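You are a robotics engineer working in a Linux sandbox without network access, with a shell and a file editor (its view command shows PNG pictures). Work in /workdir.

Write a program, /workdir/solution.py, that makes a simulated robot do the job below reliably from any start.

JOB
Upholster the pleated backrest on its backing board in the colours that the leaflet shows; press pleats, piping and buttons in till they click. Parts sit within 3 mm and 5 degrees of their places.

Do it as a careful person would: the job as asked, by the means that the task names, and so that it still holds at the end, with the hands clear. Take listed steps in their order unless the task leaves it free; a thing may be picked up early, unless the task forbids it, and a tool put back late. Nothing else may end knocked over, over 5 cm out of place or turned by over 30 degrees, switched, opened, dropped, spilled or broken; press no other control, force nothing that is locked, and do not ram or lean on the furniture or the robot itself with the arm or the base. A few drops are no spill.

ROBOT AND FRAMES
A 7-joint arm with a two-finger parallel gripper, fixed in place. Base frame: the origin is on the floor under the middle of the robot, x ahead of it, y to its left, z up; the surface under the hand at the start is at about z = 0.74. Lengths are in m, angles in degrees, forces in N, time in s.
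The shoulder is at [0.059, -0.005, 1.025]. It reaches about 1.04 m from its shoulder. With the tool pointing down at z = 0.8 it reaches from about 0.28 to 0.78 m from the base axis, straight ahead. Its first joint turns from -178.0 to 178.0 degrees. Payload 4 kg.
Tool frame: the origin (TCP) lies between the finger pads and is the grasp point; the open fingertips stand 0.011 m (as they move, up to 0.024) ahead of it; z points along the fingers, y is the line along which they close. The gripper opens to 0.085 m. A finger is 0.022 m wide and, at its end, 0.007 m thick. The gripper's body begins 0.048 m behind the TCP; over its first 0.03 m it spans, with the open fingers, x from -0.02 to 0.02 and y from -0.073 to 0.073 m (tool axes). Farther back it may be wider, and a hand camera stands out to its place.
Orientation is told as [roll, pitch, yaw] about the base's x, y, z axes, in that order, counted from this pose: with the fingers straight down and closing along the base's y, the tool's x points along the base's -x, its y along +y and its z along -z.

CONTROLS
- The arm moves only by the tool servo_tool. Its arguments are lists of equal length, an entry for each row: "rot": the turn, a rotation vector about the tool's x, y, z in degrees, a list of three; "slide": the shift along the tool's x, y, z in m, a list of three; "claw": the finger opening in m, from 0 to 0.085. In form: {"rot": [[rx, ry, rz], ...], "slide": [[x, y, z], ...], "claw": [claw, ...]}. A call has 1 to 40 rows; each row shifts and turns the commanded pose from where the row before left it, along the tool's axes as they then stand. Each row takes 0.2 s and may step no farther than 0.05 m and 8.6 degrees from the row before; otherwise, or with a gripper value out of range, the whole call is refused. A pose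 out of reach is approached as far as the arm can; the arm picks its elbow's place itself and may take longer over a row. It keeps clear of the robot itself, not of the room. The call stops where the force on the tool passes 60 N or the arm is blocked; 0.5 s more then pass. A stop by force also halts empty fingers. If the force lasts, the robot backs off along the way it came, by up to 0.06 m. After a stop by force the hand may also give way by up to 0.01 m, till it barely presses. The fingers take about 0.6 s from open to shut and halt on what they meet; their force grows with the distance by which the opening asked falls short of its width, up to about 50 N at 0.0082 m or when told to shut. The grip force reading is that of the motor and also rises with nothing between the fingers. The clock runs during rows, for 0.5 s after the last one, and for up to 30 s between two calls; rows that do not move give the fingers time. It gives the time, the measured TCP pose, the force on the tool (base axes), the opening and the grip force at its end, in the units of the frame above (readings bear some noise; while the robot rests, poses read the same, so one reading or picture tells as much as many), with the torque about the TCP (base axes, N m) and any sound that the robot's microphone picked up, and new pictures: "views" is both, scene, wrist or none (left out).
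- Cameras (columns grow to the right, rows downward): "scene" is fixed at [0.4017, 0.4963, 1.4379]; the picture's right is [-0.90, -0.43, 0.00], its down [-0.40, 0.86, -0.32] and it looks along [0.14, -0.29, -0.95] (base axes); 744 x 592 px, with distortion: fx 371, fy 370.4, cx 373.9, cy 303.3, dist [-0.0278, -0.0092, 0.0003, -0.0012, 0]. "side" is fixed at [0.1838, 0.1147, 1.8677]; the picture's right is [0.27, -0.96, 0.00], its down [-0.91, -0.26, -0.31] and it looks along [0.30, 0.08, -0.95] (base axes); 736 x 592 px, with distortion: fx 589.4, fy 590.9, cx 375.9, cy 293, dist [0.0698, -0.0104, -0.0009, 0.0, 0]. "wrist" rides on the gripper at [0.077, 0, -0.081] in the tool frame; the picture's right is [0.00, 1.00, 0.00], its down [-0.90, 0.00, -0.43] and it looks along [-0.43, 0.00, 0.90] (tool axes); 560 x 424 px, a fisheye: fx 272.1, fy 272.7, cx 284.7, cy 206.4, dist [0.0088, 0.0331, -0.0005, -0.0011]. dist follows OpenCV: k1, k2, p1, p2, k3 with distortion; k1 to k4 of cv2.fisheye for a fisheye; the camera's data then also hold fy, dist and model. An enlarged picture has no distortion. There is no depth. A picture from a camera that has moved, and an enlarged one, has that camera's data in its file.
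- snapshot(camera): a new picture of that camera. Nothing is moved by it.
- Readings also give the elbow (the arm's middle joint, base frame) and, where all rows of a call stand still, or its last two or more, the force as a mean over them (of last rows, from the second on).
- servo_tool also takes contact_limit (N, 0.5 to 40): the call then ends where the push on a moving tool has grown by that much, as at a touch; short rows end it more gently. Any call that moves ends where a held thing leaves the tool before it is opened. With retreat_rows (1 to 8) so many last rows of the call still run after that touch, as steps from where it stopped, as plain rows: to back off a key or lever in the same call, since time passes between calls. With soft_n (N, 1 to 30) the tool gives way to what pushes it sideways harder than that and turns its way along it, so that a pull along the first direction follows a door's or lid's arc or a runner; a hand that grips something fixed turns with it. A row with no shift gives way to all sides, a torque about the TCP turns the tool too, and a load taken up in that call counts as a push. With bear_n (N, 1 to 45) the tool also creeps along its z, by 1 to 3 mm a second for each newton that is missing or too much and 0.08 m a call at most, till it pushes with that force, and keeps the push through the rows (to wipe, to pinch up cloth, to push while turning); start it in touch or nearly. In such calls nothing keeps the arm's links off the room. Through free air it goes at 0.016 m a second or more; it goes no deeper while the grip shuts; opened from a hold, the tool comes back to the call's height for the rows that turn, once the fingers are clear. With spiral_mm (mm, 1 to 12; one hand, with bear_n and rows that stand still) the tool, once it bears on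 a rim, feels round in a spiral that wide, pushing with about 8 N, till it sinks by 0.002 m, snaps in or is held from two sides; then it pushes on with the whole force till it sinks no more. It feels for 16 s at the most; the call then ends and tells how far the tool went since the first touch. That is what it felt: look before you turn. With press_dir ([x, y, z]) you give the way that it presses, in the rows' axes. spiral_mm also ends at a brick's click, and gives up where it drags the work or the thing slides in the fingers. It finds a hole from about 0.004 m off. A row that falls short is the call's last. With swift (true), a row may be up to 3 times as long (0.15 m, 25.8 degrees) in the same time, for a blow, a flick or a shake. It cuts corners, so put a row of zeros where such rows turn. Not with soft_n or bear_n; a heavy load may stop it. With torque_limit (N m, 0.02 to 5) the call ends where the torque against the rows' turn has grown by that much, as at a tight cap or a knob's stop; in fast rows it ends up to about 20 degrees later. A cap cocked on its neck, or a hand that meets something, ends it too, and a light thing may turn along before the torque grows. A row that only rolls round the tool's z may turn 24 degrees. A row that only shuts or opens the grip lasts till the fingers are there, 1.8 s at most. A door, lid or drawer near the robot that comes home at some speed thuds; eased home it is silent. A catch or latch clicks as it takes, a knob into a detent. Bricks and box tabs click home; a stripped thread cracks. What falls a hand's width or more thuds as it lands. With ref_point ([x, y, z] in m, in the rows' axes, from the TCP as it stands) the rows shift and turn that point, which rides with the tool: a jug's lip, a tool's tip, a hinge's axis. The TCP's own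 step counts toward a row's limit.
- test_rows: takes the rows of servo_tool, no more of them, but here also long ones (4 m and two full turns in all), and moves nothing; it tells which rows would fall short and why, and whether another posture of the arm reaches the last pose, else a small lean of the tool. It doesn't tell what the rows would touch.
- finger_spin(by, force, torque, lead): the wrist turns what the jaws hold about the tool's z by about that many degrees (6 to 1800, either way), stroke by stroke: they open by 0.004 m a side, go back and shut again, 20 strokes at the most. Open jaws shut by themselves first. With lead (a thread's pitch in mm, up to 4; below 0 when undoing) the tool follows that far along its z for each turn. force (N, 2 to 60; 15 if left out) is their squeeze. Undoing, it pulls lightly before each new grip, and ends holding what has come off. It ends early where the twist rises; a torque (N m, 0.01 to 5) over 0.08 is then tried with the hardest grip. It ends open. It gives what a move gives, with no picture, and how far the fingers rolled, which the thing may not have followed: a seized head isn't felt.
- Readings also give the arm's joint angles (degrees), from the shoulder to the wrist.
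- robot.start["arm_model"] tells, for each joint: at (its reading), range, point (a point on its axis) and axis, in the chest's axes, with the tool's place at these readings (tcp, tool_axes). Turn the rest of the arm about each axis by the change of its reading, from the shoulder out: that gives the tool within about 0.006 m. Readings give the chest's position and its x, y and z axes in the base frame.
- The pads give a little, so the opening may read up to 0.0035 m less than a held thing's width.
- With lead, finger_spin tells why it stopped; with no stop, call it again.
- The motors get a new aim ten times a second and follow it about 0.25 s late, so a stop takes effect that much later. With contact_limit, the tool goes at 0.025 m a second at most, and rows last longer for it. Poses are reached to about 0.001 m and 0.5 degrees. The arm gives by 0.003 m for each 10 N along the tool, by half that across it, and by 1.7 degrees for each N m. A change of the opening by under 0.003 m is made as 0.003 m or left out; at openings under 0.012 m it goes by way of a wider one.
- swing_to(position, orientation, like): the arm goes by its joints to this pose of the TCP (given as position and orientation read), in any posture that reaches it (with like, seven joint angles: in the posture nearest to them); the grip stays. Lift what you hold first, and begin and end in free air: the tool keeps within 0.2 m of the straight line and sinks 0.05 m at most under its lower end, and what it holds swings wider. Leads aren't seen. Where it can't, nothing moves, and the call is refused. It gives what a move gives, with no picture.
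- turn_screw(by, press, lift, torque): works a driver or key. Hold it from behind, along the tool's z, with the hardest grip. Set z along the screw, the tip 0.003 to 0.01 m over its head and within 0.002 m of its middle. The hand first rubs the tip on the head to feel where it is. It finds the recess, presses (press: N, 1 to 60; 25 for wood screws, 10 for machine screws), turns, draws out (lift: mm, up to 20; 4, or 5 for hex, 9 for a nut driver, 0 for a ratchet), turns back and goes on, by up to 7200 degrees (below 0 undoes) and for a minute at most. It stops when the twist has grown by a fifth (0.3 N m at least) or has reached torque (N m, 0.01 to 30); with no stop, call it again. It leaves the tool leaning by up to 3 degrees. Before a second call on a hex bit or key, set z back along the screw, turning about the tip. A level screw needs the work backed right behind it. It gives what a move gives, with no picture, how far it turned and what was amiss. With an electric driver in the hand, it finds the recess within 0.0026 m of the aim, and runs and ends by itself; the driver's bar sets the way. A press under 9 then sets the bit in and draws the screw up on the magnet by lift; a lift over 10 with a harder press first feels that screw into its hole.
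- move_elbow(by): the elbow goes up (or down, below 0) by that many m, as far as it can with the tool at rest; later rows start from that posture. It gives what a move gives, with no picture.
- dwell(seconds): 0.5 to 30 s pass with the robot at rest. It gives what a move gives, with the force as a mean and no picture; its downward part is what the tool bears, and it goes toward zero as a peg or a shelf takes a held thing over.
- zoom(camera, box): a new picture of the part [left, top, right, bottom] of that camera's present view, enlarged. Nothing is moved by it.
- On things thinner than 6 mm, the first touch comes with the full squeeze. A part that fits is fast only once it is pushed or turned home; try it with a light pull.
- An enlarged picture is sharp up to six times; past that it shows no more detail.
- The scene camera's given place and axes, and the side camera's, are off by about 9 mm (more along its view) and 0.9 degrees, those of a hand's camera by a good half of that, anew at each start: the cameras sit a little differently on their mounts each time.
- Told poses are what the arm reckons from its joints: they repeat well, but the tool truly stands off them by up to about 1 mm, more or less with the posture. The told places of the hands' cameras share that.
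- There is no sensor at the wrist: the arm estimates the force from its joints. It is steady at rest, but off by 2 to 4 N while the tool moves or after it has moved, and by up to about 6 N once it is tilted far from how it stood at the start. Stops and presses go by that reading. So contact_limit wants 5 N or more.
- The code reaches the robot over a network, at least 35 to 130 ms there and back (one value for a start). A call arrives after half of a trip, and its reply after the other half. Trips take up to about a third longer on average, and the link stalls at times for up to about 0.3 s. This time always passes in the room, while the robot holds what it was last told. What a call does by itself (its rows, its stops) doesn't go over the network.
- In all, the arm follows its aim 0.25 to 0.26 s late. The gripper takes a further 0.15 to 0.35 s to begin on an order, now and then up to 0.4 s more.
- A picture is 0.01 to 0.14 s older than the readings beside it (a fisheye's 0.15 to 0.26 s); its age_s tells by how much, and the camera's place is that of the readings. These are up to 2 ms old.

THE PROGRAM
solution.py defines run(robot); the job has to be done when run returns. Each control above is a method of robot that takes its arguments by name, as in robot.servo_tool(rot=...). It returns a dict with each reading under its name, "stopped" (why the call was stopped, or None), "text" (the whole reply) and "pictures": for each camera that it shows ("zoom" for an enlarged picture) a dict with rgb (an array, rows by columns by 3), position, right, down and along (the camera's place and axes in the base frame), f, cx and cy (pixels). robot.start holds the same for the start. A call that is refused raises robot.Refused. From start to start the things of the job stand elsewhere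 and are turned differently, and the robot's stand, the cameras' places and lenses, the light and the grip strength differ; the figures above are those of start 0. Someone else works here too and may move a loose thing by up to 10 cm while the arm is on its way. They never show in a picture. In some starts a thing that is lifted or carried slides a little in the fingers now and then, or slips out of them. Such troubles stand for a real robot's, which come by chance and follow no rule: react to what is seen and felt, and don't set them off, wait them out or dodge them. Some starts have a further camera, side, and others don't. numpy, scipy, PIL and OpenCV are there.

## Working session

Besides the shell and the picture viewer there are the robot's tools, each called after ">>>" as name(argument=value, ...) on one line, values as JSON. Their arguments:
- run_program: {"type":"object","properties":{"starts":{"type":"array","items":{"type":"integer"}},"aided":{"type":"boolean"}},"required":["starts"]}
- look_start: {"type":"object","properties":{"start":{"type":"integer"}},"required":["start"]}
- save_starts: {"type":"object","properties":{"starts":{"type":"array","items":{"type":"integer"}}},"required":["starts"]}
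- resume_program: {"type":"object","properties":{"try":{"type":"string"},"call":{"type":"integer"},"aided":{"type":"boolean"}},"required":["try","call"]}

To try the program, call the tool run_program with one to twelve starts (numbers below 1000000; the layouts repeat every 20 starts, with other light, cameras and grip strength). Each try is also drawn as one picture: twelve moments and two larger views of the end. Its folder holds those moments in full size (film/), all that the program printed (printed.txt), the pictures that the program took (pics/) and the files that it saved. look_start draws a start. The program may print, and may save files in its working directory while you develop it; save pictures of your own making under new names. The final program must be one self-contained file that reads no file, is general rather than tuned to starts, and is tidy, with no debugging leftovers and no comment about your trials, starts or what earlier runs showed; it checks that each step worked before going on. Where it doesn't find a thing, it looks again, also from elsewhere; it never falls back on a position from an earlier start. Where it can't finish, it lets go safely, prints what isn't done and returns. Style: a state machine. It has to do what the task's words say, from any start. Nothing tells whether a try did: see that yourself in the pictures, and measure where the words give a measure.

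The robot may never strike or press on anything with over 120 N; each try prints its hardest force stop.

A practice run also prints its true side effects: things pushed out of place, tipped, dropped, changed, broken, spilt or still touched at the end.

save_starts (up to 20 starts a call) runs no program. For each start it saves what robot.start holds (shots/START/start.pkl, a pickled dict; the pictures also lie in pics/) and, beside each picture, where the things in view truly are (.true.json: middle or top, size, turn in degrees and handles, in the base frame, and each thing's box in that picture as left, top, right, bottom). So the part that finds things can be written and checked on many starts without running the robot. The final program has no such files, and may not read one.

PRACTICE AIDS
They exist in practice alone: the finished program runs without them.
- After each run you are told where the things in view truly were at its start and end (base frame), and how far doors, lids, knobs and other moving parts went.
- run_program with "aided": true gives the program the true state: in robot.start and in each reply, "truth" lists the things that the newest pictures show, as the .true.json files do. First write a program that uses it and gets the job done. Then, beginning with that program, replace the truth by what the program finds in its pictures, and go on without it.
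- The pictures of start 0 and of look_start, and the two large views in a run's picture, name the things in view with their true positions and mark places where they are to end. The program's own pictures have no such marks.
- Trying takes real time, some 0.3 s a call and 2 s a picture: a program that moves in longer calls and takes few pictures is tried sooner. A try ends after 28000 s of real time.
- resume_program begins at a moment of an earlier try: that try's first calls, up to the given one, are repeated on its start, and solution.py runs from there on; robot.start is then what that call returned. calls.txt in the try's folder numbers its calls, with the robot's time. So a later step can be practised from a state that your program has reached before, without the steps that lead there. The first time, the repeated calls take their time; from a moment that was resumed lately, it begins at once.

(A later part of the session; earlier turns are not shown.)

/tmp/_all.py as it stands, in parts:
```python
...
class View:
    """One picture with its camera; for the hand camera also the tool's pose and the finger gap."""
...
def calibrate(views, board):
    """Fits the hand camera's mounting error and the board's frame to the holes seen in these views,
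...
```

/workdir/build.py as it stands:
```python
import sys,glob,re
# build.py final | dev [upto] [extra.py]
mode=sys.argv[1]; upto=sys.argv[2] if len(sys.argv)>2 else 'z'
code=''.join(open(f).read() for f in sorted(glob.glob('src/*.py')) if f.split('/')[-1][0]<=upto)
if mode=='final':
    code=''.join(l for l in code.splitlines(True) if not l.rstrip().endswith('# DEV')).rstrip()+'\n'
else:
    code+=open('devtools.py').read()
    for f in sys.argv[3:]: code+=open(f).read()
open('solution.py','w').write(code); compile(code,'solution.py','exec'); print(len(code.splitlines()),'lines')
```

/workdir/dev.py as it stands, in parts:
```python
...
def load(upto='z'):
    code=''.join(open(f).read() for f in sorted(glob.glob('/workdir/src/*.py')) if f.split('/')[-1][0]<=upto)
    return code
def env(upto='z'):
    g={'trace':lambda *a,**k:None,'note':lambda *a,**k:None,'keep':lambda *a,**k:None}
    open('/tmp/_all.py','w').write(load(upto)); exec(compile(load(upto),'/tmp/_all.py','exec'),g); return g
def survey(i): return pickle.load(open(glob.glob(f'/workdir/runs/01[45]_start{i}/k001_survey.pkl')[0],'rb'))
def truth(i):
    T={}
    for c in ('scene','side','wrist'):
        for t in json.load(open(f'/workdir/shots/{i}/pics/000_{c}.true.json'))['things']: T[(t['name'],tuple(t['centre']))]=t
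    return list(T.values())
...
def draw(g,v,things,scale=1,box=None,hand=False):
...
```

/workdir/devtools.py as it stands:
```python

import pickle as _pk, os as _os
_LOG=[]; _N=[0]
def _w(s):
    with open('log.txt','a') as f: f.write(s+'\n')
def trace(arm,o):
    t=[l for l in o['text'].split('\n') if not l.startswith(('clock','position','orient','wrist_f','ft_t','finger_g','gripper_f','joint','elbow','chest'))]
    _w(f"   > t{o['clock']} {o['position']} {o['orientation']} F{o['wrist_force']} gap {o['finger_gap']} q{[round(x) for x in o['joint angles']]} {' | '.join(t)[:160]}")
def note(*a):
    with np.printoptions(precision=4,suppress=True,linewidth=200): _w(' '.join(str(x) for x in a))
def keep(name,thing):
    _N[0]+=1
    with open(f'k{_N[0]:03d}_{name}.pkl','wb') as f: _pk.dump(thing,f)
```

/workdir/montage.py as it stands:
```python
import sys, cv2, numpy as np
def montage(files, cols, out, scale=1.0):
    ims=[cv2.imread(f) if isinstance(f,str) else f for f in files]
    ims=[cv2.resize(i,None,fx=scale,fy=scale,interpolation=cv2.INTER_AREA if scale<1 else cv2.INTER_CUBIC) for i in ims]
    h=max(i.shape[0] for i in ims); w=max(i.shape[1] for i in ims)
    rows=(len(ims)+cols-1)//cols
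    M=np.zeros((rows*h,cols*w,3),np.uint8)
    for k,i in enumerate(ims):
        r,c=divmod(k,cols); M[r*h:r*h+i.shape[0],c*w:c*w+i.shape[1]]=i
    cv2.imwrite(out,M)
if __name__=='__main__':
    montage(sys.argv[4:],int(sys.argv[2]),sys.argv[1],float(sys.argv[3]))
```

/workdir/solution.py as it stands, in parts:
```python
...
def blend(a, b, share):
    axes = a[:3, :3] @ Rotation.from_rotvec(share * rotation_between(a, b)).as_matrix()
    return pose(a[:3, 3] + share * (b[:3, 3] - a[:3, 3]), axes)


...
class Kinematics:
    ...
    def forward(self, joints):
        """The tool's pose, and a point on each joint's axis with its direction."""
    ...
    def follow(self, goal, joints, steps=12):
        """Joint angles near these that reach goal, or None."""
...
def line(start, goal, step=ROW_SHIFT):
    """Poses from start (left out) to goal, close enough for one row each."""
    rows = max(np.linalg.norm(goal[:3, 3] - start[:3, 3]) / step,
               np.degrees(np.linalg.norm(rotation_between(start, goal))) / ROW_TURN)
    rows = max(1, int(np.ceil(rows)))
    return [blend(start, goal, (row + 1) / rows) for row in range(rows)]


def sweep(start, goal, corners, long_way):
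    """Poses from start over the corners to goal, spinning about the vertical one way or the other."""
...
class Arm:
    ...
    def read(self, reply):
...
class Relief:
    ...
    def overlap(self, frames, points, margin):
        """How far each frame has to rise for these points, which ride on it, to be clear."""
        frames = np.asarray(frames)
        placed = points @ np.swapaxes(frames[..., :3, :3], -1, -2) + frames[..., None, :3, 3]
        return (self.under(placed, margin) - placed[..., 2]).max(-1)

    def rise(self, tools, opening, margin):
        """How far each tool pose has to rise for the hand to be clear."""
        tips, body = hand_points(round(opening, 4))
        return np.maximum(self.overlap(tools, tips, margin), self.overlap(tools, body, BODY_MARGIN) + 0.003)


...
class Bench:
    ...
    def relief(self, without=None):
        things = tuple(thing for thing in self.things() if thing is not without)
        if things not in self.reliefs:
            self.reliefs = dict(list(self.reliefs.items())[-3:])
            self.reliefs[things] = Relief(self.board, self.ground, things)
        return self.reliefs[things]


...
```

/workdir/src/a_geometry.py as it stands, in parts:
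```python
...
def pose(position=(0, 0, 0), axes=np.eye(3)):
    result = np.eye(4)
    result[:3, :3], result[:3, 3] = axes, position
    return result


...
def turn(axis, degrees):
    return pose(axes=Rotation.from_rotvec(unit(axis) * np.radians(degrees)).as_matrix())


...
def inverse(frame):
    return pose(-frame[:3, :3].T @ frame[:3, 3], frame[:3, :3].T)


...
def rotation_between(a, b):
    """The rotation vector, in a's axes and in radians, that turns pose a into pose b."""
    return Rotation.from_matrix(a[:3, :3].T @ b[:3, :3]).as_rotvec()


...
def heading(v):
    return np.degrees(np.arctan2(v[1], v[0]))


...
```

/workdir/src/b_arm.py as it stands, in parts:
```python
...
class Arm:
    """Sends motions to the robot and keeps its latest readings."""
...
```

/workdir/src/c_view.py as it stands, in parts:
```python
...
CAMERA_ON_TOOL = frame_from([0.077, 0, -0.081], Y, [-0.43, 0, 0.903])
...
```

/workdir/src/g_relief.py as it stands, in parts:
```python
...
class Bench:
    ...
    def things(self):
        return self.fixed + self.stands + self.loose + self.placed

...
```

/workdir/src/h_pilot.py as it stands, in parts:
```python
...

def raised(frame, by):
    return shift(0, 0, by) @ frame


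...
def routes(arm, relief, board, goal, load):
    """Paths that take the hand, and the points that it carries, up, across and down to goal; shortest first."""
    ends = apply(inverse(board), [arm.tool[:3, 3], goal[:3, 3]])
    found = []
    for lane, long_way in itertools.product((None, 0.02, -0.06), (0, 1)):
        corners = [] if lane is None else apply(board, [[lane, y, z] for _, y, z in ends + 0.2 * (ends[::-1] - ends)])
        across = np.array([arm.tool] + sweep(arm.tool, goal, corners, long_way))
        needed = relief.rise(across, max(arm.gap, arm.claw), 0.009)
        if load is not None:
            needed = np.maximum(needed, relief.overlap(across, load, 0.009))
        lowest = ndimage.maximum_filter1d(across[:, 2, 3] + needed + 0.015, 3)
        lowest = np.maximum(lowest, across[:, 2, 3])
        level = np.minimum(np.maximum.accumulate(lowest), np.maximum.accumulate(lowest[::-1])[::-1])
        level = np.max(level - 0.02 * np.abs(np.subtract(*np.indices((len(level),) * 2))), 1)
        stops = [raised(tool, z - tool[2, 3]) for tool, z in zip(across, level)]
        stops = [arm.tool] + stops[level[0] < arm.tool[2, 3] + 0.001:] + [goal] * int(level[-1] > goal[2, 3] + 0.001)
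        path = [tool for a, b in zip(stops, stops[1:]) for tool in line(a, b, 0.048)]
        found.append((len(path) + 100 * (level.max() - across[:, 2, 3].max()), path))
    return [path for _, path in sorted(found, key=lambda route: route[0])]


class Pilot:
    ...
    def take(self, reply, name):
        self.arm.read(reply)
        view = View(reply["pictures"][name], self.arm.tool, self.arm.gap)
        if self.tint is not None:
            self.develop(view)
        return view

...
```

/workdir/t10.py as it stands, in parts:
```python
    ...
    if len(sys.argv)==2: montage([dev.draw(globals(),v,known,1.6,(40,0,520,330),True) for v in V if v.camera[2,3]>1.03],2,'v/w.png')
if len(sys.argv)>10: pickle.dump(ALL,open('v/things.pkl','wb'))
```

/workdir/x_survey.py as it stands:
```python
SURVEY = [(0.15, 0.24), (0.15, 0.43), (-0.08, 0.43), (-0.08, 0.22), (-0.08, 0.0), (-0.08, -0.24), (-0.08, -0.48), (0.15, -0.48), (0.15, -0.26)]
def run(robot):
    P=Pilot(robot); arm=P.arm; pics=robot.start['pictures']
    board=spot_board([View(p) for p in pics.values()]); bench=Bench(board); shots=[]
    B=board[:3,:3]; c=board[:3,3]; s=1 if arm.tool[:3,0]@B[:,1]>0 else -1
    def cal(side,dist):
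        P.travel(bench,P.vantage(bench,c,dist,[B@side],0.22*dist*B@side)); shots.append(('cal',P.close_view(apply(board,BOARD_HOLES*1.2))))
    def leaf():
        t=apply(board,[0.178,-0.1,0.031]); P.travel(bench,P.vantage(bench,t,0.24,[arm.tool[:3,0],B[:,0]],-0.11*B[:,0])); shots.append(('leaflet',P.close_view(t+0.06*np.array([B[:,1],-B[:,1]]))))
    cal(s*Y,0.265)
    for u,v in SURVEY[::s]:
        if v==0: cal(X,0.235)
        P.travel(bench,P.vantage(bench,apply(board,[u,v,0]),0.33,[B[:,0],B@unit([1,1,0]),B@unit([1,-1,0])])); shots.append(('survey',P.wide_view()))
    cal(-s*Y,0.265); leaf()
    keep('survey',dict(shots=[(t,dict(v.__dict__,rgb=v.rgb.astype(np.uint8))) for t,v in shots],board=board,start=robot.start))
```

```bash
cd /workdir && python3 - <<'E'
p='/workdir/src/h_pilot.py'; s=open(p).read()
a=s.index("        across = np.array([arm.tool]"); b=s.index("    return [path for _, path in sorted(found")
s=s[:a]+'''        across = np.array([arm.tool] + sweep(arm.tool, goal, corners, long_way))
        dense = np.array([tool for a, b in zip(across, across[1:]) for tool in (a, blend(a, b, 0.5))] + [goal])
        needed = relief.rise(dense, max(arm.gap, arm.claw), 0.009)
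        if load is not None:
            needed = np.maximum(needed, relief.overlap(dense, load, 0.009))
        level = np.maximum(across[:, 2, 3], ndimage.maximum_filter1d(dense[:, 2, 3] + needed + CLEARANCE, 5)[::2])
        level = np.minimum(np.maximum.accumulate(level), np.maximum.accumulate(level[::-1])[::-1])
        level = np.max(level - 0.015 * np.abs(np.subtract(*np.indices((len(level),) * 2))), 1)
        stops = [raised(tool, z - tool[2, 3]) for tool, z in zip(across, level)]
        stops = [arm.tool, stops[0], *stops, stops[-1], goal]
        path = [tool for a, b in zip(stops, stops[1:]) for tool in line(a, b, 0.048)]
        found.append((len(path) + 100 * (level.max() - across[:, 2, 3].max()), path))
'''+s[b:]
s=s.replace('def raised(frame, by):','CLEARANCE = 0.012\n\n\ndef raised(frame, by):')
open(p,'w').write(s)
E
cat > mock.py <<'E'
import numpy as np, pickle, sys, runpy
from scipy.spatial.transform import Rotation
class Mock:
    class Refused(Exception): pass
    def __init__(s,g,i):
        s.g=g; s.start=pickle.load(open(f'/workdir/shots/{i}/start.pkl','rb')); s.k=g['Kinematics'](s.start); s.q=np.radians(s.start['joint angles']); s.T=s.k.forward(s.q)[0]; s.gap=.085; s.t=0; s.n=0
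    def out(s,**k):
        s.n+=1
        return dict(position=s.T[:3,3].tolist(),orientation=Rotation.from_matrix(s.T[:3,:3]@s.g['TOOL_DOWN']).as_euler('xyz',degrees=True).tolist(),wrist_force=[0,0,0],finger_gap=s.gap,stopped=None,text='',clock=s.t,**{'joint angles':np.degrees(s.q).tolist()},**k)
    def servo_tool(s,rot,slide,claw,**k):
        assert len(rot)<=40
        for r,l in zip(rot,slide):
            assert np.linalg.norm(r)<=8.6 and np.linalg.norm(l)<=.05
            s.T=s.T@s.g['nudge'](np.r_[l,np.radians(r)]); q=s.k.follow(s.T,s.q); s.t+=.2
            if q is None: print('unreachable')
            else: s.q=q
        s.gap=claw[-1]; s.t+=.5; return s.out()
    def swing_to(s,position,orientation,like): s.q=np.radians(like); s.T=s.k.forward(s.q)[0]; print('swing'); return s.out()
    def snapshot(s,camera): return s.out(pictures={camera:s.start['pictures'][camera]})
    def zoom(s,camera,box): return s.out(pictures={'zoom':s.start['pictures'][camera]})
if __name__=='__main__':
    import os,time; g=runpy.run_path('/workdir/solution.py'); os.makedirs('/tmp/m',exist_ok=True); os.chdir('/tmp/m')
    for i in map(int,sys.argv[1:]):
        t=time.time(); m=Mock(g,i)
        try: g['run'](m)
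        except g['Trouble'] as e: print(e)
        print(i,'robot s',round(m.t),'calls',m.n,'cpu',round(time.time()-t,1))
E
python3 build.py dev h x_survey.py; OMP_NUM_THREADS=1 python3 mock.py $(seq 0 19)
```

```text
1059 lines
0 robot s 38 calls 26 cpu 1.5
1 robot s 44 calls 26 cpu 1.5
2 robot s 39 calls 26 cpu 1.4
3 robot s 39 calls 26 cpu 1.4
4 robot s 40 calls 26 cpu 1.6
5 robot s 44 calls 26 cpu 1.5
6 robot s 44 calls 26 cpu 1.5
7 robot s 45 calls 27 cpu 1.5
8 robot s 39 calls 26 cpu 1.4
9 robot s 39 calls 26 cpu 1.4
10 robot s 44 calls 27 cpu 1.5
11 robot s 39 calls 26 cpu 1.4
12 robot s 39 calls 26 cpu 1.4
13 robot s 39 calls 26 cpu 1.4
14 robot s 39 calls 26 cpu 1.5
15 robot s 40 calls 26 cpu 1.4
16 robot s 46 calls 27 cpu 1.5
17 robot s 44 calls 26 cpu 1.4
18 robot s 39 calls 26 cpu 1.4
19 robot s 39 calls 26 cpu 1.4
```

>>> run_program(starts=[13,14])

```text
start 13: the program crashed; ended at 4 s after 2 calls; force stops 0; side effects: none; picture: runs/017_start13/film.png
truly, at the start (base frame, m): vinyl bolster middle [0.137, -0.495, 0.76], turned -130.0 degrees; vinyl bolster middle [0.097, -0.572, 0.76], turned -137.0 degrees; vinyl pleat middle [0.329, -0.13, 0.758], turned 123.0 degrees; vinyl pleat middle [0.609, -0.181, 0.758], turned -132.0 degrees; vinyl pleat middle [0.545, -0.013, 0.758], turned -135.0 degrees; vinyl pleat middle [0.556, -0.25, 0.758], turned -135.0 degrees; vinyl pleat middle [0.46, -0.029, 0.758], turned 54.0 degrees; tufting button middle [0.466, -0.193, 0.747], turned 69.0 degrees; tufting button middle [0.445, -0.138, 0.747], turned 123.0 degrees; tufting button middle [0.749, -0.175, 0.747], turned -93.0 degrees; tufting button middle [0.546, 0.071, 0.747], turned 12.0 degrees; tufting button middle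 [0.659, -0.316, 0.748], turned 169.0 degrees; tufting button middle [0.632, -0.003, 0.747], turned 49.0 degrees; piping strip middle [-0.008, -0.566, 0.762], turned -135.0 degrees; piping strip middle [0.113, -0.687, 0.762], turned -135.0 degrees; piping strip middle [0.035, -0.803, 0.746], turned -102.0 degrees
truly, at the end (base frame, m): vinyl bolster middle [0.137, -0.495, 0.76], turned -130.0 degrees; vinyl bolster middle [0.097, -0.572, 0.76], turned -137.0 degrees; vinyl pleat middle [0.329, -0.13, 0.758], turned 123.0 degrees; vinyl pleat middle [0.609, -0.181, 0.758], turned -132.0 degrees; vinyl pleat middle [0.545, -0.013, 0.758], turned -135.0 degrees; vinyl pleat middle [0.556, -0.25, 0.758], turned -135.0 degrees; vinyl pleat middle [0.46, -0.029, 0.758], turned 54.0 degrees; tufting button middle [0.466, -0.193, 0.747], turned 69.0 degrees; tufting button middle [0.445, -0.138, 0.747], turned 123.0 degrees; tufting button middle [0.749, -0.175, 0.747], turned -93.0 degrees; tufting button middle [0.546, 0.071, 0.747], turned 12.0 degrees; tufting button middle [0.659, -0.316, 0.748], turned 169.0 degrees; tufting button middle [0.632, -0.003, 0.747], turned 49.0 degrees; piping strip middle [-0.008, -0.566, 0.762], turned -135.0 degrees; piping strip middle [0.113, -0.687, 0.762], turned -135.0 degrees; piping strip middle [0.035, -0.803, 0.746], turned -102.0 degrees
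Traceback (most recent call last):
  File "solution.py", line 1054, in run
    cal(s*Y,0.265)
    ~~~^^^^^^^^^^^
  File "solution.py", line 1051, in cal
    P.travel(bench,P.vantage(bench,c,dist,[B@side],0.22*dist*B@side)); shots.append(('cal',P.close_view(apply(board,BOARD_HOLES*1.2))))
                                                                                           ~~~~~~~~~~~~^^^^^^^^^^^^^^^^^^^^^^^^^^^^^^
  File "solution.py", line 1029, in close_view
    return self.take(self.robot.zoom(camera="wrist", box=[int(k) for k in np.r_[middle - half, middle + half]]), "zoom")
           ~~~~~~~~~^^^^^^^^^^^^^^^^^^^^^^^^^^^^^^^^^^^^^^^^^^^^^^^^^^^^^^^^^^^^^^^^^^^^^^^^^^^^^^^^^^^^^^^^^^^^^^^^^^^^
  File "solution.py", line 1007, in take
    self.arm.read(reply)
    ~~~~~~~~~~~~~^^^^^^^
  File "solution.py", line 225, in read
    lean = Rotation.from_euler("xyz", reply["orientation"], degrees=True).as_matrix()
                                      ~~~~~^^^^^^^^^^^^^^^
KeyError: 'orientation'

start 14: the program crashed; ended at 5 s after 2 calls; force stops 0; side effects: none; picture: runs/017_start14/film.png
truly, at the start (base frame, m): vinyl bolster middle [0.645, 0.086, 0.76], turned -50.0 degrees; vinyl bolster middle [0.692, -0.003, 0.76], turned -44.0 degrees; vinyl pleat middle [0.284, 0.348, 0.758], turned -33.0 degrees; vinyl pleat middle [0.337, 0.522, 0.758], turned -48.0 degrees; vinyl pleat middle [0.159, 0.477, 0.758], turned -58.0 degrees; vinyl pleat middle [0.392, 0.485, 0.758], turned -45.0 degrees; vinyl pleat middle [0.213, 0.409, 0.758], turned -47.0 degrees; tufting button middle [0.206, 0.636, 0.747], turned 138.0 degrees; tufting button middle [0.42, 0.409, 0.755], turned 94.0 degrees; tufting button middle [0.472, 0.485, 0.747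], turned -50.0 degrees; tufting button middle [0.249, 0.564, 0.772], turned -45.0 degrees; tufting button middle [0.466, 0.587, 0.747], turned 64.0 degrees; tufting button middle [0.297, 0.751, 0.743], turned 130.0 degrees; piping strip middle [0.707, -0.079, 0.762], turned -45.0 degrees; piping strip middle [0.884, -0.079, 0.746], turned -56.0 degrees; piping strip middle [0.754, -0.183, 0.746], turned -41.0 degrees
truly, at the end (base frame, m): vinyl bolster middle [0.645, 0.086, 0.76], turned -50.0 degrees; vinyl bolster middle [0.692, -0.003, 0.76], turned -44.0 degrees; vinyl pleat middle [0.284, 0.348, 0.758], turned -33.0 degrees; vinyl pleat middle [0.337, 0.522, 0.758], turned -48.0 degrees; vinyl pleat middle [0.159, 0.477, 0.758], turned -58.0 degrees; vinyl pleat middle [0.392, 0.485, 0.758], turned -45.0 degrees; vinyl pleat middle [0.213, 0.409, 0.758], turned -47.0 degrees; tufting button middle [0.206, 0.636, 0.747], turned 138.0 degrees; tufting button middle [0.42, 0.409, 0.755], turned 94.0 degrees; tufting button middle [0.472, 0.485, 0.747], turned -50.0 degrees; tufting button middle [0.249, 0.564, 0.772], turned -45.0 degrees; tufting button middle [0.466, 0.587, 0.747], turned 64.0 degrees; tufting button middle [0.297, 0.751, 0.743], turned 130.0 degrees; piping strip middle [0.707, -0.079, 0.762], turned -45.0 degrees; piping strip middle [0.884, -0.079, 0.746], turned -56.0 degrees; piping strip middle [0.754, -0.183, 0.746], turned -41.0 degrees
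Traceback (most recent call last):
  File "solution.py", line 1054, in run
    cal(s*Y,0.265)
    ~~~^^^^^^^^^^^
  File "solution.py", line 1051, in cal
    P.travel(bench,P.vantage(bench,c,dist,[B@side],0.22*dist*B@side)); shots.append(('cal',P.close_view(apply(board,BOARD_HOLES*1.2))))
                                                                                           ~~~~~~~~~~~~^^^^^^^^^^^^^^^^^^^^^^^^^^^^^^
  File "solution.py", line 1029, in close_view
    return self.take(self.robot.zoom(camera="wrist", box=[int(k) for k in np.r_[middle - half, middle + half]]), "zoom")
           ~~~~~~~~~^^^^^^^^^^^^^^^^^^^^^^^^^^^^^^^^^^^^^^^^^^^^^^^^^^^^^^^^^^^^^^^^^^^^^^^^^^^^^^^^^^^^^^^^^^^^^^^^^^^^
  File "solution.py", line 1007, in take
    self.arm.read(reply)
    ~~~~~~~~~~~~~^^^^^^^
  File "solution.py", line 225, in read
    lean = Rotation.from_euler("xyz", reply["orientation"], degrees=True).as_matrix()
                                      ~~~~~^^^^^^^^^^^^^^^
KeyError: 'orientation'
```

```bash
cd /workdir && python3 - <<'E'
p='/workdir/src/h_pilot.py'; s=open(p).read()
s=s.replace('''        self.arm.read(reply)
        view = View(reply["pictures"][name], self.arm.tool, self.arm.gap)
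''','''        view = View(reply["pictures"][name], self.arm.tool, self.arm.gap)
        note("picture", name, (view.told[:3, 3] - (self.arm.tool @ CAMERA_ON_TOOL)[:3, 3]) * 1000)  # DEV
''')
open(p,'w').write(s)
E
python3 build.py dev h x_survey.py; OMP_NUM_THREADS=1 python3 mock.py 13
```

```text
1059 lines
13 robot s 39 calls 26 cpu 1.4
```

>>> run_program(starts=[13,14])

```text
start 13: the program ran to its end; ended at 42 s after 26 calls; force stops 0; side effects: none; picture: runs/018_start13/film.png
truly, at the start (base frame, m): vinyl bolster middle [0.137, -0.495, 0.76], turned -130.0 degrees; vinyl bolster middle [0.097, -0.572, 0.76], turned -137.0 degrees; vinyl pleat middle [0.329, -0.13, 0.758], turned 123.0 degrees; vinyl pleat middle [0.609, -0.181, 0.758], turned -132.0 degrees; vinyl pleat middle [0.545, -0.013, 0.758], turned -135.0 degrees; vinyl pleat middle [0.556, -0.25, 0.758], turned -135.0 degrees; vinyl pleat middle [0.46, -0.029, 0.758], turned 54.0 degrees; tufting button middle [0.466, -0.193, 0.747], turned 69.0 degrees; tufting button middle [0.445, -0.138, 0.747], turned 123.0 degrees; tufting button middle [0.749, -0.175, 0.747], turned -93.0 degrees; tufting button middle [0.546, 0.071, 0.747], turned 12.0 degrees; tufting button middle [0.659, -0.316, 0.748], turned 169.0 degrees; tufting button middle [0.632, -0.003, 0.747], turned 49.0 degrees; piping strip middle [-0.008, -0.566, 0.762], turned -135.0 degrees; piping strip middle [0.113, -0.687, 0.762], turned -135.0 degrees; piping strip middle [0.035, -0.803, 0.746], turned -102.0 degrees
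truly, at the end (base frame, m): vinyl bolster middle [0.137, -0.495, 0.76], turned -130.0 degrees; vinyl bolster middle [0.097, -0.572, 0.76], turned -137.0 degrees; vinyl pleat middle [0.329, -0.13, 0.758], turned 123.0 degrees; vinyl pleat middle [0.609, -0.181, 0.758], turned -132.0 degrees; vinyl pleat middle [0.545, -0.013, 0.758], turned -135.0 degrees; vinyl pleat middle [0.556, -0.25, 0.758], turned -135.0 degrees; vinyl pleat middle [0.46, -0.029, 0.758], turned 54.0 degrees; tufting button middle [0.466, -0.193, 0.747], turned 69.0 degrees; tufting button middle [0.445, -0.138, 0.747], turned 123.0 degrees; tufting button middle [0.749, -0.175, 0.747], turned -93.0 degrees; tufting button middle [0.546, 0.071, 0.747], turned 12.0 degrees; tufting button middle [0.659, -0.316, 0.748], turned 169.0 degrees; tufting button middle [0.632, -0.003, 0.747], turned 49.0 degrees; piping strip middle [-0.008, -0.566, 0.762], turned -135.0 degrees; piping strip middle [0.113, -0.687, 0.762], turned -135.0 degrees; piping strip middle [0.035, -0.803, 0.746], turned -102.0 degrees

start 14: the program ran to its end; ended at 45 s after 26 calls; force stops 0; side effects: none; picture: runs/018_start14/film.png
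truly, at the start (base frame, m): vinyl bolster middle [0.645, 0.086, 0.76], turned -50.0 degrees; vinyl bolster middle [0.692, -0.003, 0.76], turned -44.0 degrees; vinyl pleat middle [0.284, 0.348, 0.758], turned -33.0 degrees; vinyl pleat middle [0.337, 0.522, 0.758], turned -48.0 degrees; vinyl pleat middle [0.159, 0.477, 0.758], turned -58.0 degrees; vinyl pleat middle [0.392, 0.485, 0.758], turned -45.0 degrees; vinyl pleat middle [0.213, 0.409, 0.758], turned -47.0 degrees; tufting button middle [0.206, 0.636, 0.747], turned 138.0 degrees; tufting button middle [0.42, 0.409, 0.755], turned 94.0 degrees; tufting button middle [0.472, 0.485, 0.747], turned -50.0 degrees; tufting button middle [0.249, 0.564, 0.772], turned -45.0 degrees; tufting button middle [0.466, 0.587, 0.747], turned 64.0 degrees; tufting button middle [0.297, 0.751, 0.743], turned 130.0 degrees; piping strip middle [0.707, -0.079, 0.762], turned -45.0 degrees; piping strip middle [0.884, -0.079, 0.746], turned -56.0 degrees; piping strip middle [0.754, -0.183, 0.746], turned -41.0 degrees
truly, at the end (base frame, m): vinyl bolster middle [0.645, 0.086, 0.76], turned -50.0 degrees; vinyl bolster middle [0.692, -0.003, 0.76], turned -44.0 degrees; vinyl pleat middle [0.284, 0.348, 0.758], turned -33.0 degrees; vinyl pleat middle [0.337, 0.522, 0.758], turned -48.0 degrees; vinyl pleat middle [0.159, 0.477, 0.758], turned -58.0 degrees; vinyl pleat middle [0.392, 0.485, 0.758], turned -45.0 degrees; vinyl pleat middle [0.213, 0.409, 0.758], turned -47.0 degrees; tufting button middle [0.206, 0.636, 0.747], turned 138.0 degrees; tufting button middle [0.42, 0.409, 0.755], turned 94.0 degrees; tufting button middle [0.472, 0.485, 0.747], turned -50.0 degrees; tufting button middle [0.249, 0.564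, 0.772], turned -45.0 degrees; tufting button middle [0.466, 0.587, 0.747], turned 64.0 degrees; tufting button middle [0.297, 0.751, 0.743], turned 130.0 degrees; piping strip middle [0.707, -0.079, 0.762], turned -45.0 degrees; piping strip middle [0.884, -0.079, 0.746], turned -56.0 degrees; piping strip middle [0.754, -0.183, 0.746], turned -41.0 degrees
```

```bash
cd /workdir && grep picture runs/018_start13/log.txt | head -5; cat >> dev.py <<'E'
def revive(g,d):
    v=g['View'].__new__(g['View']); v.__dict__.update(d); v.rgb=np.float32(v.rgb); return v
def shots(g,run):
    d=pickle.load(open(glob.glob(f'/workdir/runs/{run}/k*_survey.pkl')[0],'rb'))
    return [(t,revive(g,v)) for t,v in d['shots']],d
E
cat > t12.py <<'E'
import dev,sys
globals().update(dev.env('h')); from montage import montage
S,d=dev.shots(globals(),sys.argv[1])
montage([dev.draw(globals(),v,[],1) for t,v in S],5,'v/w.png',0.62)
E
python3 t12.py 018_start14
```

```text
picture zoom [ 1.4472  1.247  -1.065 ]
picture wrist [ 1.3583  0.9418 -0.8458]
picture wrist [ 1.4915  0.7111 -0.6949]
picture wrist [ 0.9163  0.7999 -0.9462]
picture wrist [ 1.0875  1.0707 -0.9463]
```

View /workdir/v/w.png

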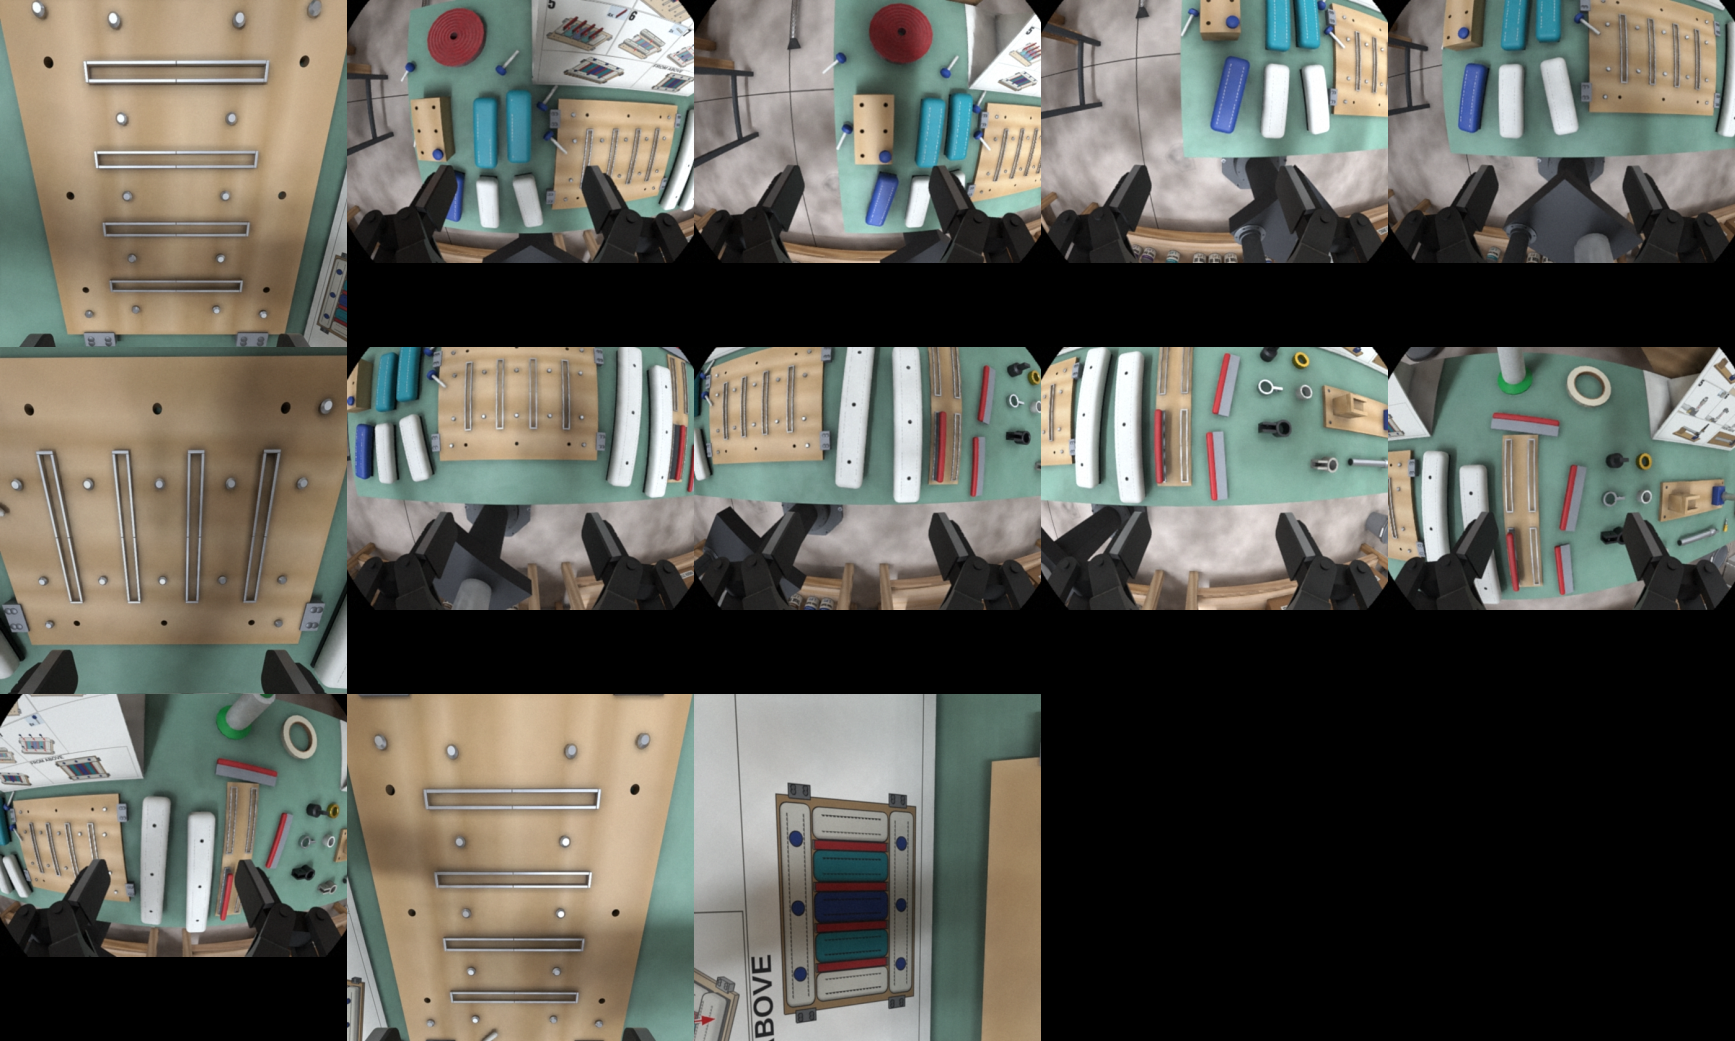

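```bash
cd /workdir && cat > t12.py <<'E'
import dev,sys
globals().update(dev.env('h')); np.set_printoptions(precision=2,suppress=True,linewidth=170)
S,d=dev.shots(globals(),sys.argv[1]); st=d['start']
class R: start=st
a=Arm(R); v=View(st['pictures']['wrist']); m=inverse(a.tool)@v.told; print('start',m[:3,3]*1000,np.degrees(rotation_between(CAMERA_ON_TOOL,m)))
for t,v in S:
    m=inverse(v.tool)@v.told; print(t,m[:3,3]*1000,np.degrees(rotation_between(CAMERA_ON_TOOL,m)) if v.fisheye else '')
E
python3 t12.py 018_start13; python3 t12.py 018_start14 | head -5
```

```text
start [ 75.6    0.77 -80.2 ] [0.08 0.04 0.07]
cal [ 75.1   -0.15 -79.93] 
survey [ 77.1   -1.63 -80.12] [-0.14 -0.04  0.01]
survey [ 77.34  -1.63 -80.34] [-0.19 -0.02  0.08]
survey [ 76.88  -1.21 -80.06] [-0.15 -0.02  0.09]
survey [ 76.81  -1.53 -80.07] [-0.17  0.    0.1 ]
cal [ 77.28  -1.46 -80.23] 
survey [ 76.79  -1.47 -80.08] [-0.15 -0.01  0.13]
survey [ 76.6   -1.46 -80.22] [-0.12 -0.01  0.1 ]
survey [ 77.01  -1.45 -80.03] [-0.2  -0.    0.09]
survey [ 77.14  -1.54 -80.31] [-0.14  0.01  0.05]
survey [ 76.74  -1.45 -80.19] [-0.11  0.06  0.04]
cal [ 78.42   0.36 -80.03] 
leaflet [ 78.15  -0.44 -80.03] 
start [ 77.16  -1.17 -80.43] [0.08 0.07 0.04]
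cal [ 76.51  -1.14 -80.37] 
survey [ 75.67   0.28 -80.63] [ 0.   -0.07 -0.01]
survey [ 75.58   0.96 -80.55] [ 0.   -0.11 -0.04]
survey [ 75.31   0.54 -80.61] [ 0.01 -0.1  -0.09]
```

```bash
cd /workdir && cat > t12.py <<'E'
import dev,sys,pickle
globals().update(dev.env('h')); np.set_printoptions(precision=2,suppress=True,linewidth=170)
A=pickle.load(open('v/things.pkl','rb')); C=pickle.load(open('v/cal.pkl','rb'))
for i in range(20):
    d=dev.survey(i); P=[];R=[]
    for tag,p,t in d['shots']:
        v=View(p,t); e=t@CAMERA_ON_TOOL; P.append((v.told[:3,3]-e[:3,3])*1000)
        if v.fisheye: R.append(np.degrees(e[:3,:3]@rotation_between(e,v.told)))
    E=[]
    for t in dev.truth(i):
        if 'pleat' in t['name'] or 'bolster' in t['name']:
            e=min((f[:3,3]-t['centre'] for k,c,f in A[i]),key=np.linalg.norm)*1000
            if np.linalg.norm(e)<5: E.append(e)
    b=C[i][1]; bb=(turn(Z,-round(heading(b[:3,0])/45)*45)@b)[:2,3]*1000
    print(i,np.mean(P,0),np.std(P,0),'rot',np.mean(R,0),np.std(R,0),'err',np.median(E,0)[:2],'board',bb.round(1))
E
python3 t12.py
```

```text
Traceback (most recent call last):
  File "/workdir/t12.py", line 12, in <module>
    e=min((f[:3,3]-t['centre'] for k,c,f in A[i]),key=np.linalg.norm)*1000
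                                            ~^^^
KeyError: 0
```

```bash
cd /workdir && export OMP_NUM_THREADS=1; sed -i "s#if len(sys.argv)>10: pickle.dump(ALL,open('v/things.pkl','wb'))#if len(sys.argv)>9: pickle.dump(ALL,open(f'v/things{sys.argv[1]}.pkl','wb'))#" t10.py; (python3 t10.py $(seq 0 9) > /tmp/a.txt 2>&1 &) ; python3 t10.py $(seq 10 19) > /tmp/b.txt 2>&1; sleep 8; python3 -c "
import pickle
A=pickle.load(open('v/things0.pkl','rb')); A.update(pickle.load(open('v/things10.pkl','rb'))); pickle.dump(A,open('v/things.pkl','wb'))"; python3 t12.py
```

```text
0 [-0.86  0.81 -0.68] [0.16 0.17 0.14] rot [-0.07 -0.02  0.01] [0.03 0.03 0.04] err [-0.93  1.31] board [ 545.2 -269.2]
1 [ 0.13  1.16 -0.68] [0.21 0.15 0.15] rot [-0.01  0.09 -0.02] [0.05 0.03 0.03] err [0.07 0.97] board [ 494.9 -218.7]
2 [-1.42 -0.45 -0.91] [0.36 0.17 0.23] rot [-0.04  0.06 -0.04] [0.04 0.03 0.07] err [-1.84 -0.25] board [ 543.5 -169.1]
3 [-1.1   0.48 -0.65] [0.21 0.16 0.15] rot [-0.05  0.03 -0.03] [0.04 0.03 0.02] err [-1.01  0.29] board [544.5 -68.8]
4 [ 0.82 -0.71 -0.52] [0.11 0.25 0.22] rot [ 0.09  0.02 -0.01] [0.04 0.03 0.04] err [ 1.19 -0.08] board [496.1 -20.6]
5 [ 0.72 -0.57 -0.57] [0.17 0.37 0.17] rot [-0.06 -0.02  0.11] [0.04 0.04 0.03] err [ 0.2  -0.11] board [495.7 -20.1]
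6 [ 0.31 -1.05 -0.56] [0.14 0.15 0.17] rot [-0.02  0.03 -0.07] [0.03 0.01 0.02] err [ 0.35 -1.66] board [545.1 -71.4]
7 [ 0.69 -1.18 -0.84] [0.11 0.21 0.14] rot [-0.08  0.   -0.04] [0.03 0.04 0.05] err [ 0.75 -0.76] board [495.6 -21.1]
8 [-1.36  0.03 -0.74] [0.17 0.17 0.11] rot [-0.01 -0.01 -0.  ] [0.03 0.02 0.03] err [-1.26 -0.01] board [ 493.9 -219.9]
9 [ 1.18  0.52 -0.93] [0.27 0.22 0.15] rot [-0.    0.09  0.06] [0.02 0.02 0.03] err [ 1.74 -0.19] board [496.5  79.5]
10 [ 1.    1.02 -0.93] [0.23 0.27 0.14] rot [-0.09 -0.04  0.  ] [0.05 0.03 0.04] err [2.02 1.99] board [ 547.3 -168.7]
11 [-0.98 -0.66 -0.62] [0.15 0.19 0.11] rot [ 0.01  0.06 -0.11] [0.01 0.04 0.02] err [-1.64 -0.25] board [ 543.9 -269.7]
12 [-0.67  0.93 -0.63] [0.19 0.22 0.14] rot [ 0.04  0.06 -0.09] [0.03 0.04 0.02] err [-0.24  1.27] board [544.4  31.1]
13 [ 1.25  0.83 -1.  ] [0.16 0.36 0.19] rot [ 0.09  0.1  -0.1 ] [0.03 0.03 0.03] err [0.83 0.95] board [494.7 -18.9]
14 [-0.59 -1.3  -0.73] [0.14 0.24 0.16] rot [ 0.05  0.07 -0.01] [0.03 0.03 0.09] err [-1.07 -1.33] board [ 543.4 -170.4]
15 [ 1.07  0.8  -0.93] [0.13 0.16 0.15] rot [-0.07 -0.01  0.06] [0.04 0.05 0.02] err [2.16 1.77] board [597.3 -18.8]
16 [ 0.08  1.16 -0.63] [0.17 0.25 0.17] rot [ 0.02  0.07 -0.01] [0.04 0.02 0.01] err [-0.81  2.19] board [ 545.9 -168.5]
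17 [-1.65 -0.81 -6.28] [0.85 1.95 0.25] rot [-0.   -0.01  0.02] [0.05 0.03 0.02] err [-1.02 -1.32] board [ 493.6 -120.9]
18 [-0.75 -1.31 -3.41] [0.91 0.69 0.21] rot [ 0.12 -0.03  0.01] [0.01 0.01 0.04] err [-0.66 -0.09] board [544.5 -70.1]
19 [ 0.48 -1.39 -1.02] [0.22 0.14 0.1 ] rot [-0.02  0.11  0.  ] [0.04 0.01 0.03] err [ 0.02 -1.21] board [495.9 -20.6]
```

```bash
cd /workdir && cat > t13.py <<'E'
import dev,sys,pickle
globals().update(dev.env('d')); np.set_printoptions(precision=2,suppress=True,linewidth=170)
mode=int(sys.argv[1]); O=[]; C=[]
for i in range(20):
    d=dev.survey(i); V=[View(p,t) for tag,p,t in d['shots'] if tag!='leaflet']
    R=np.mean([(v.tool@CAMERA_ON_TOOL)[:3,:3]@rotation_between(v.tool@CAMERA_ON_TOOL,v.told) for v in V if v.fisheye],0)
    for v in V:
        v.told=pose((v.tool@CAMERA_ON_TOOL)[:3,3],(Rotation.from_rotvec(-R*mode).as_matrix())@v.told[:3,:3])
    m,b=calibrate(V,d['board']); C.append((m,b)); y=round(heading(b[:3,0])/45)*45; bb=(turn(Z,-y)@b)[:2,3]*1000
    O.append([(bb[0]-495+25)%50-25,(bb[1]+20+25)%50-25,heading(b[:3,0])-y])
print(mode,np.array(O).T,np.mean(O,0),np.std(O,0))
pickle.dump(C,open(f'v/cal{mode}.pkl','wb'))
E
export OMP_NUM_THREADS=1; python3 t13.py 0 > /tmp/a.txt & python3 t13.py 1; wait; cat /tmp/a.txt
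```

```text
1 [[ 0.37  0.14  0.03  0.13  0.45 -0.08 -0.15 -0.05  0.27  0.66  1.14  0.18  0.32 -0.07 -0.15  1.19  0.11 -0.38  0.15 -0.18]
 [-0.13  0.19  0.09  0.12 -0.26  0.71 -0.3   0.45  0.15 -1.03  0.52 -0.19 -0.02 -0.42 -0.24  0.54  0.52 -0.06 -0.05  0.37]
 [-0.03  0.05 -0.01  0.03 -0.05  0.05 -0.03 -0.    0.04 -0.13  0.08 -0.05 -0.01 -0.07  0.01  0.03  0.12  0.01 -0.02  0.02]] [0.2  0.05 0.  ] [0.4  0.4  0.05]
0 [[ 0.2  -0.22 -0.27 -0.12  0.34 -0.   -0.26 -0.06  0.3   0.28  1.3   0.04  0.05 -0.61 -0.22  1.25 -0.03 -0.32  0.64 -0.45]
 [-0.4   0.15  0.14  0.07  0.1   0.49 -0.41  0.14  0.13 -1.02  0.17 -0.03  0.13 -0.49  0.06  0.3   0.74 -0.06  0.22 -0.02]
 [-0.04  0.03 -0.01  0.03 -0.04  0.05 -0.03 -0.02  0.04 -0.12  0.07 -0.06 -0.01 -0.08  0.01  0.03  0.12  0.01 -0.02  0.01]] [ 0.09  0.02 -0.  ] [0.49 0.37 0.05]
```

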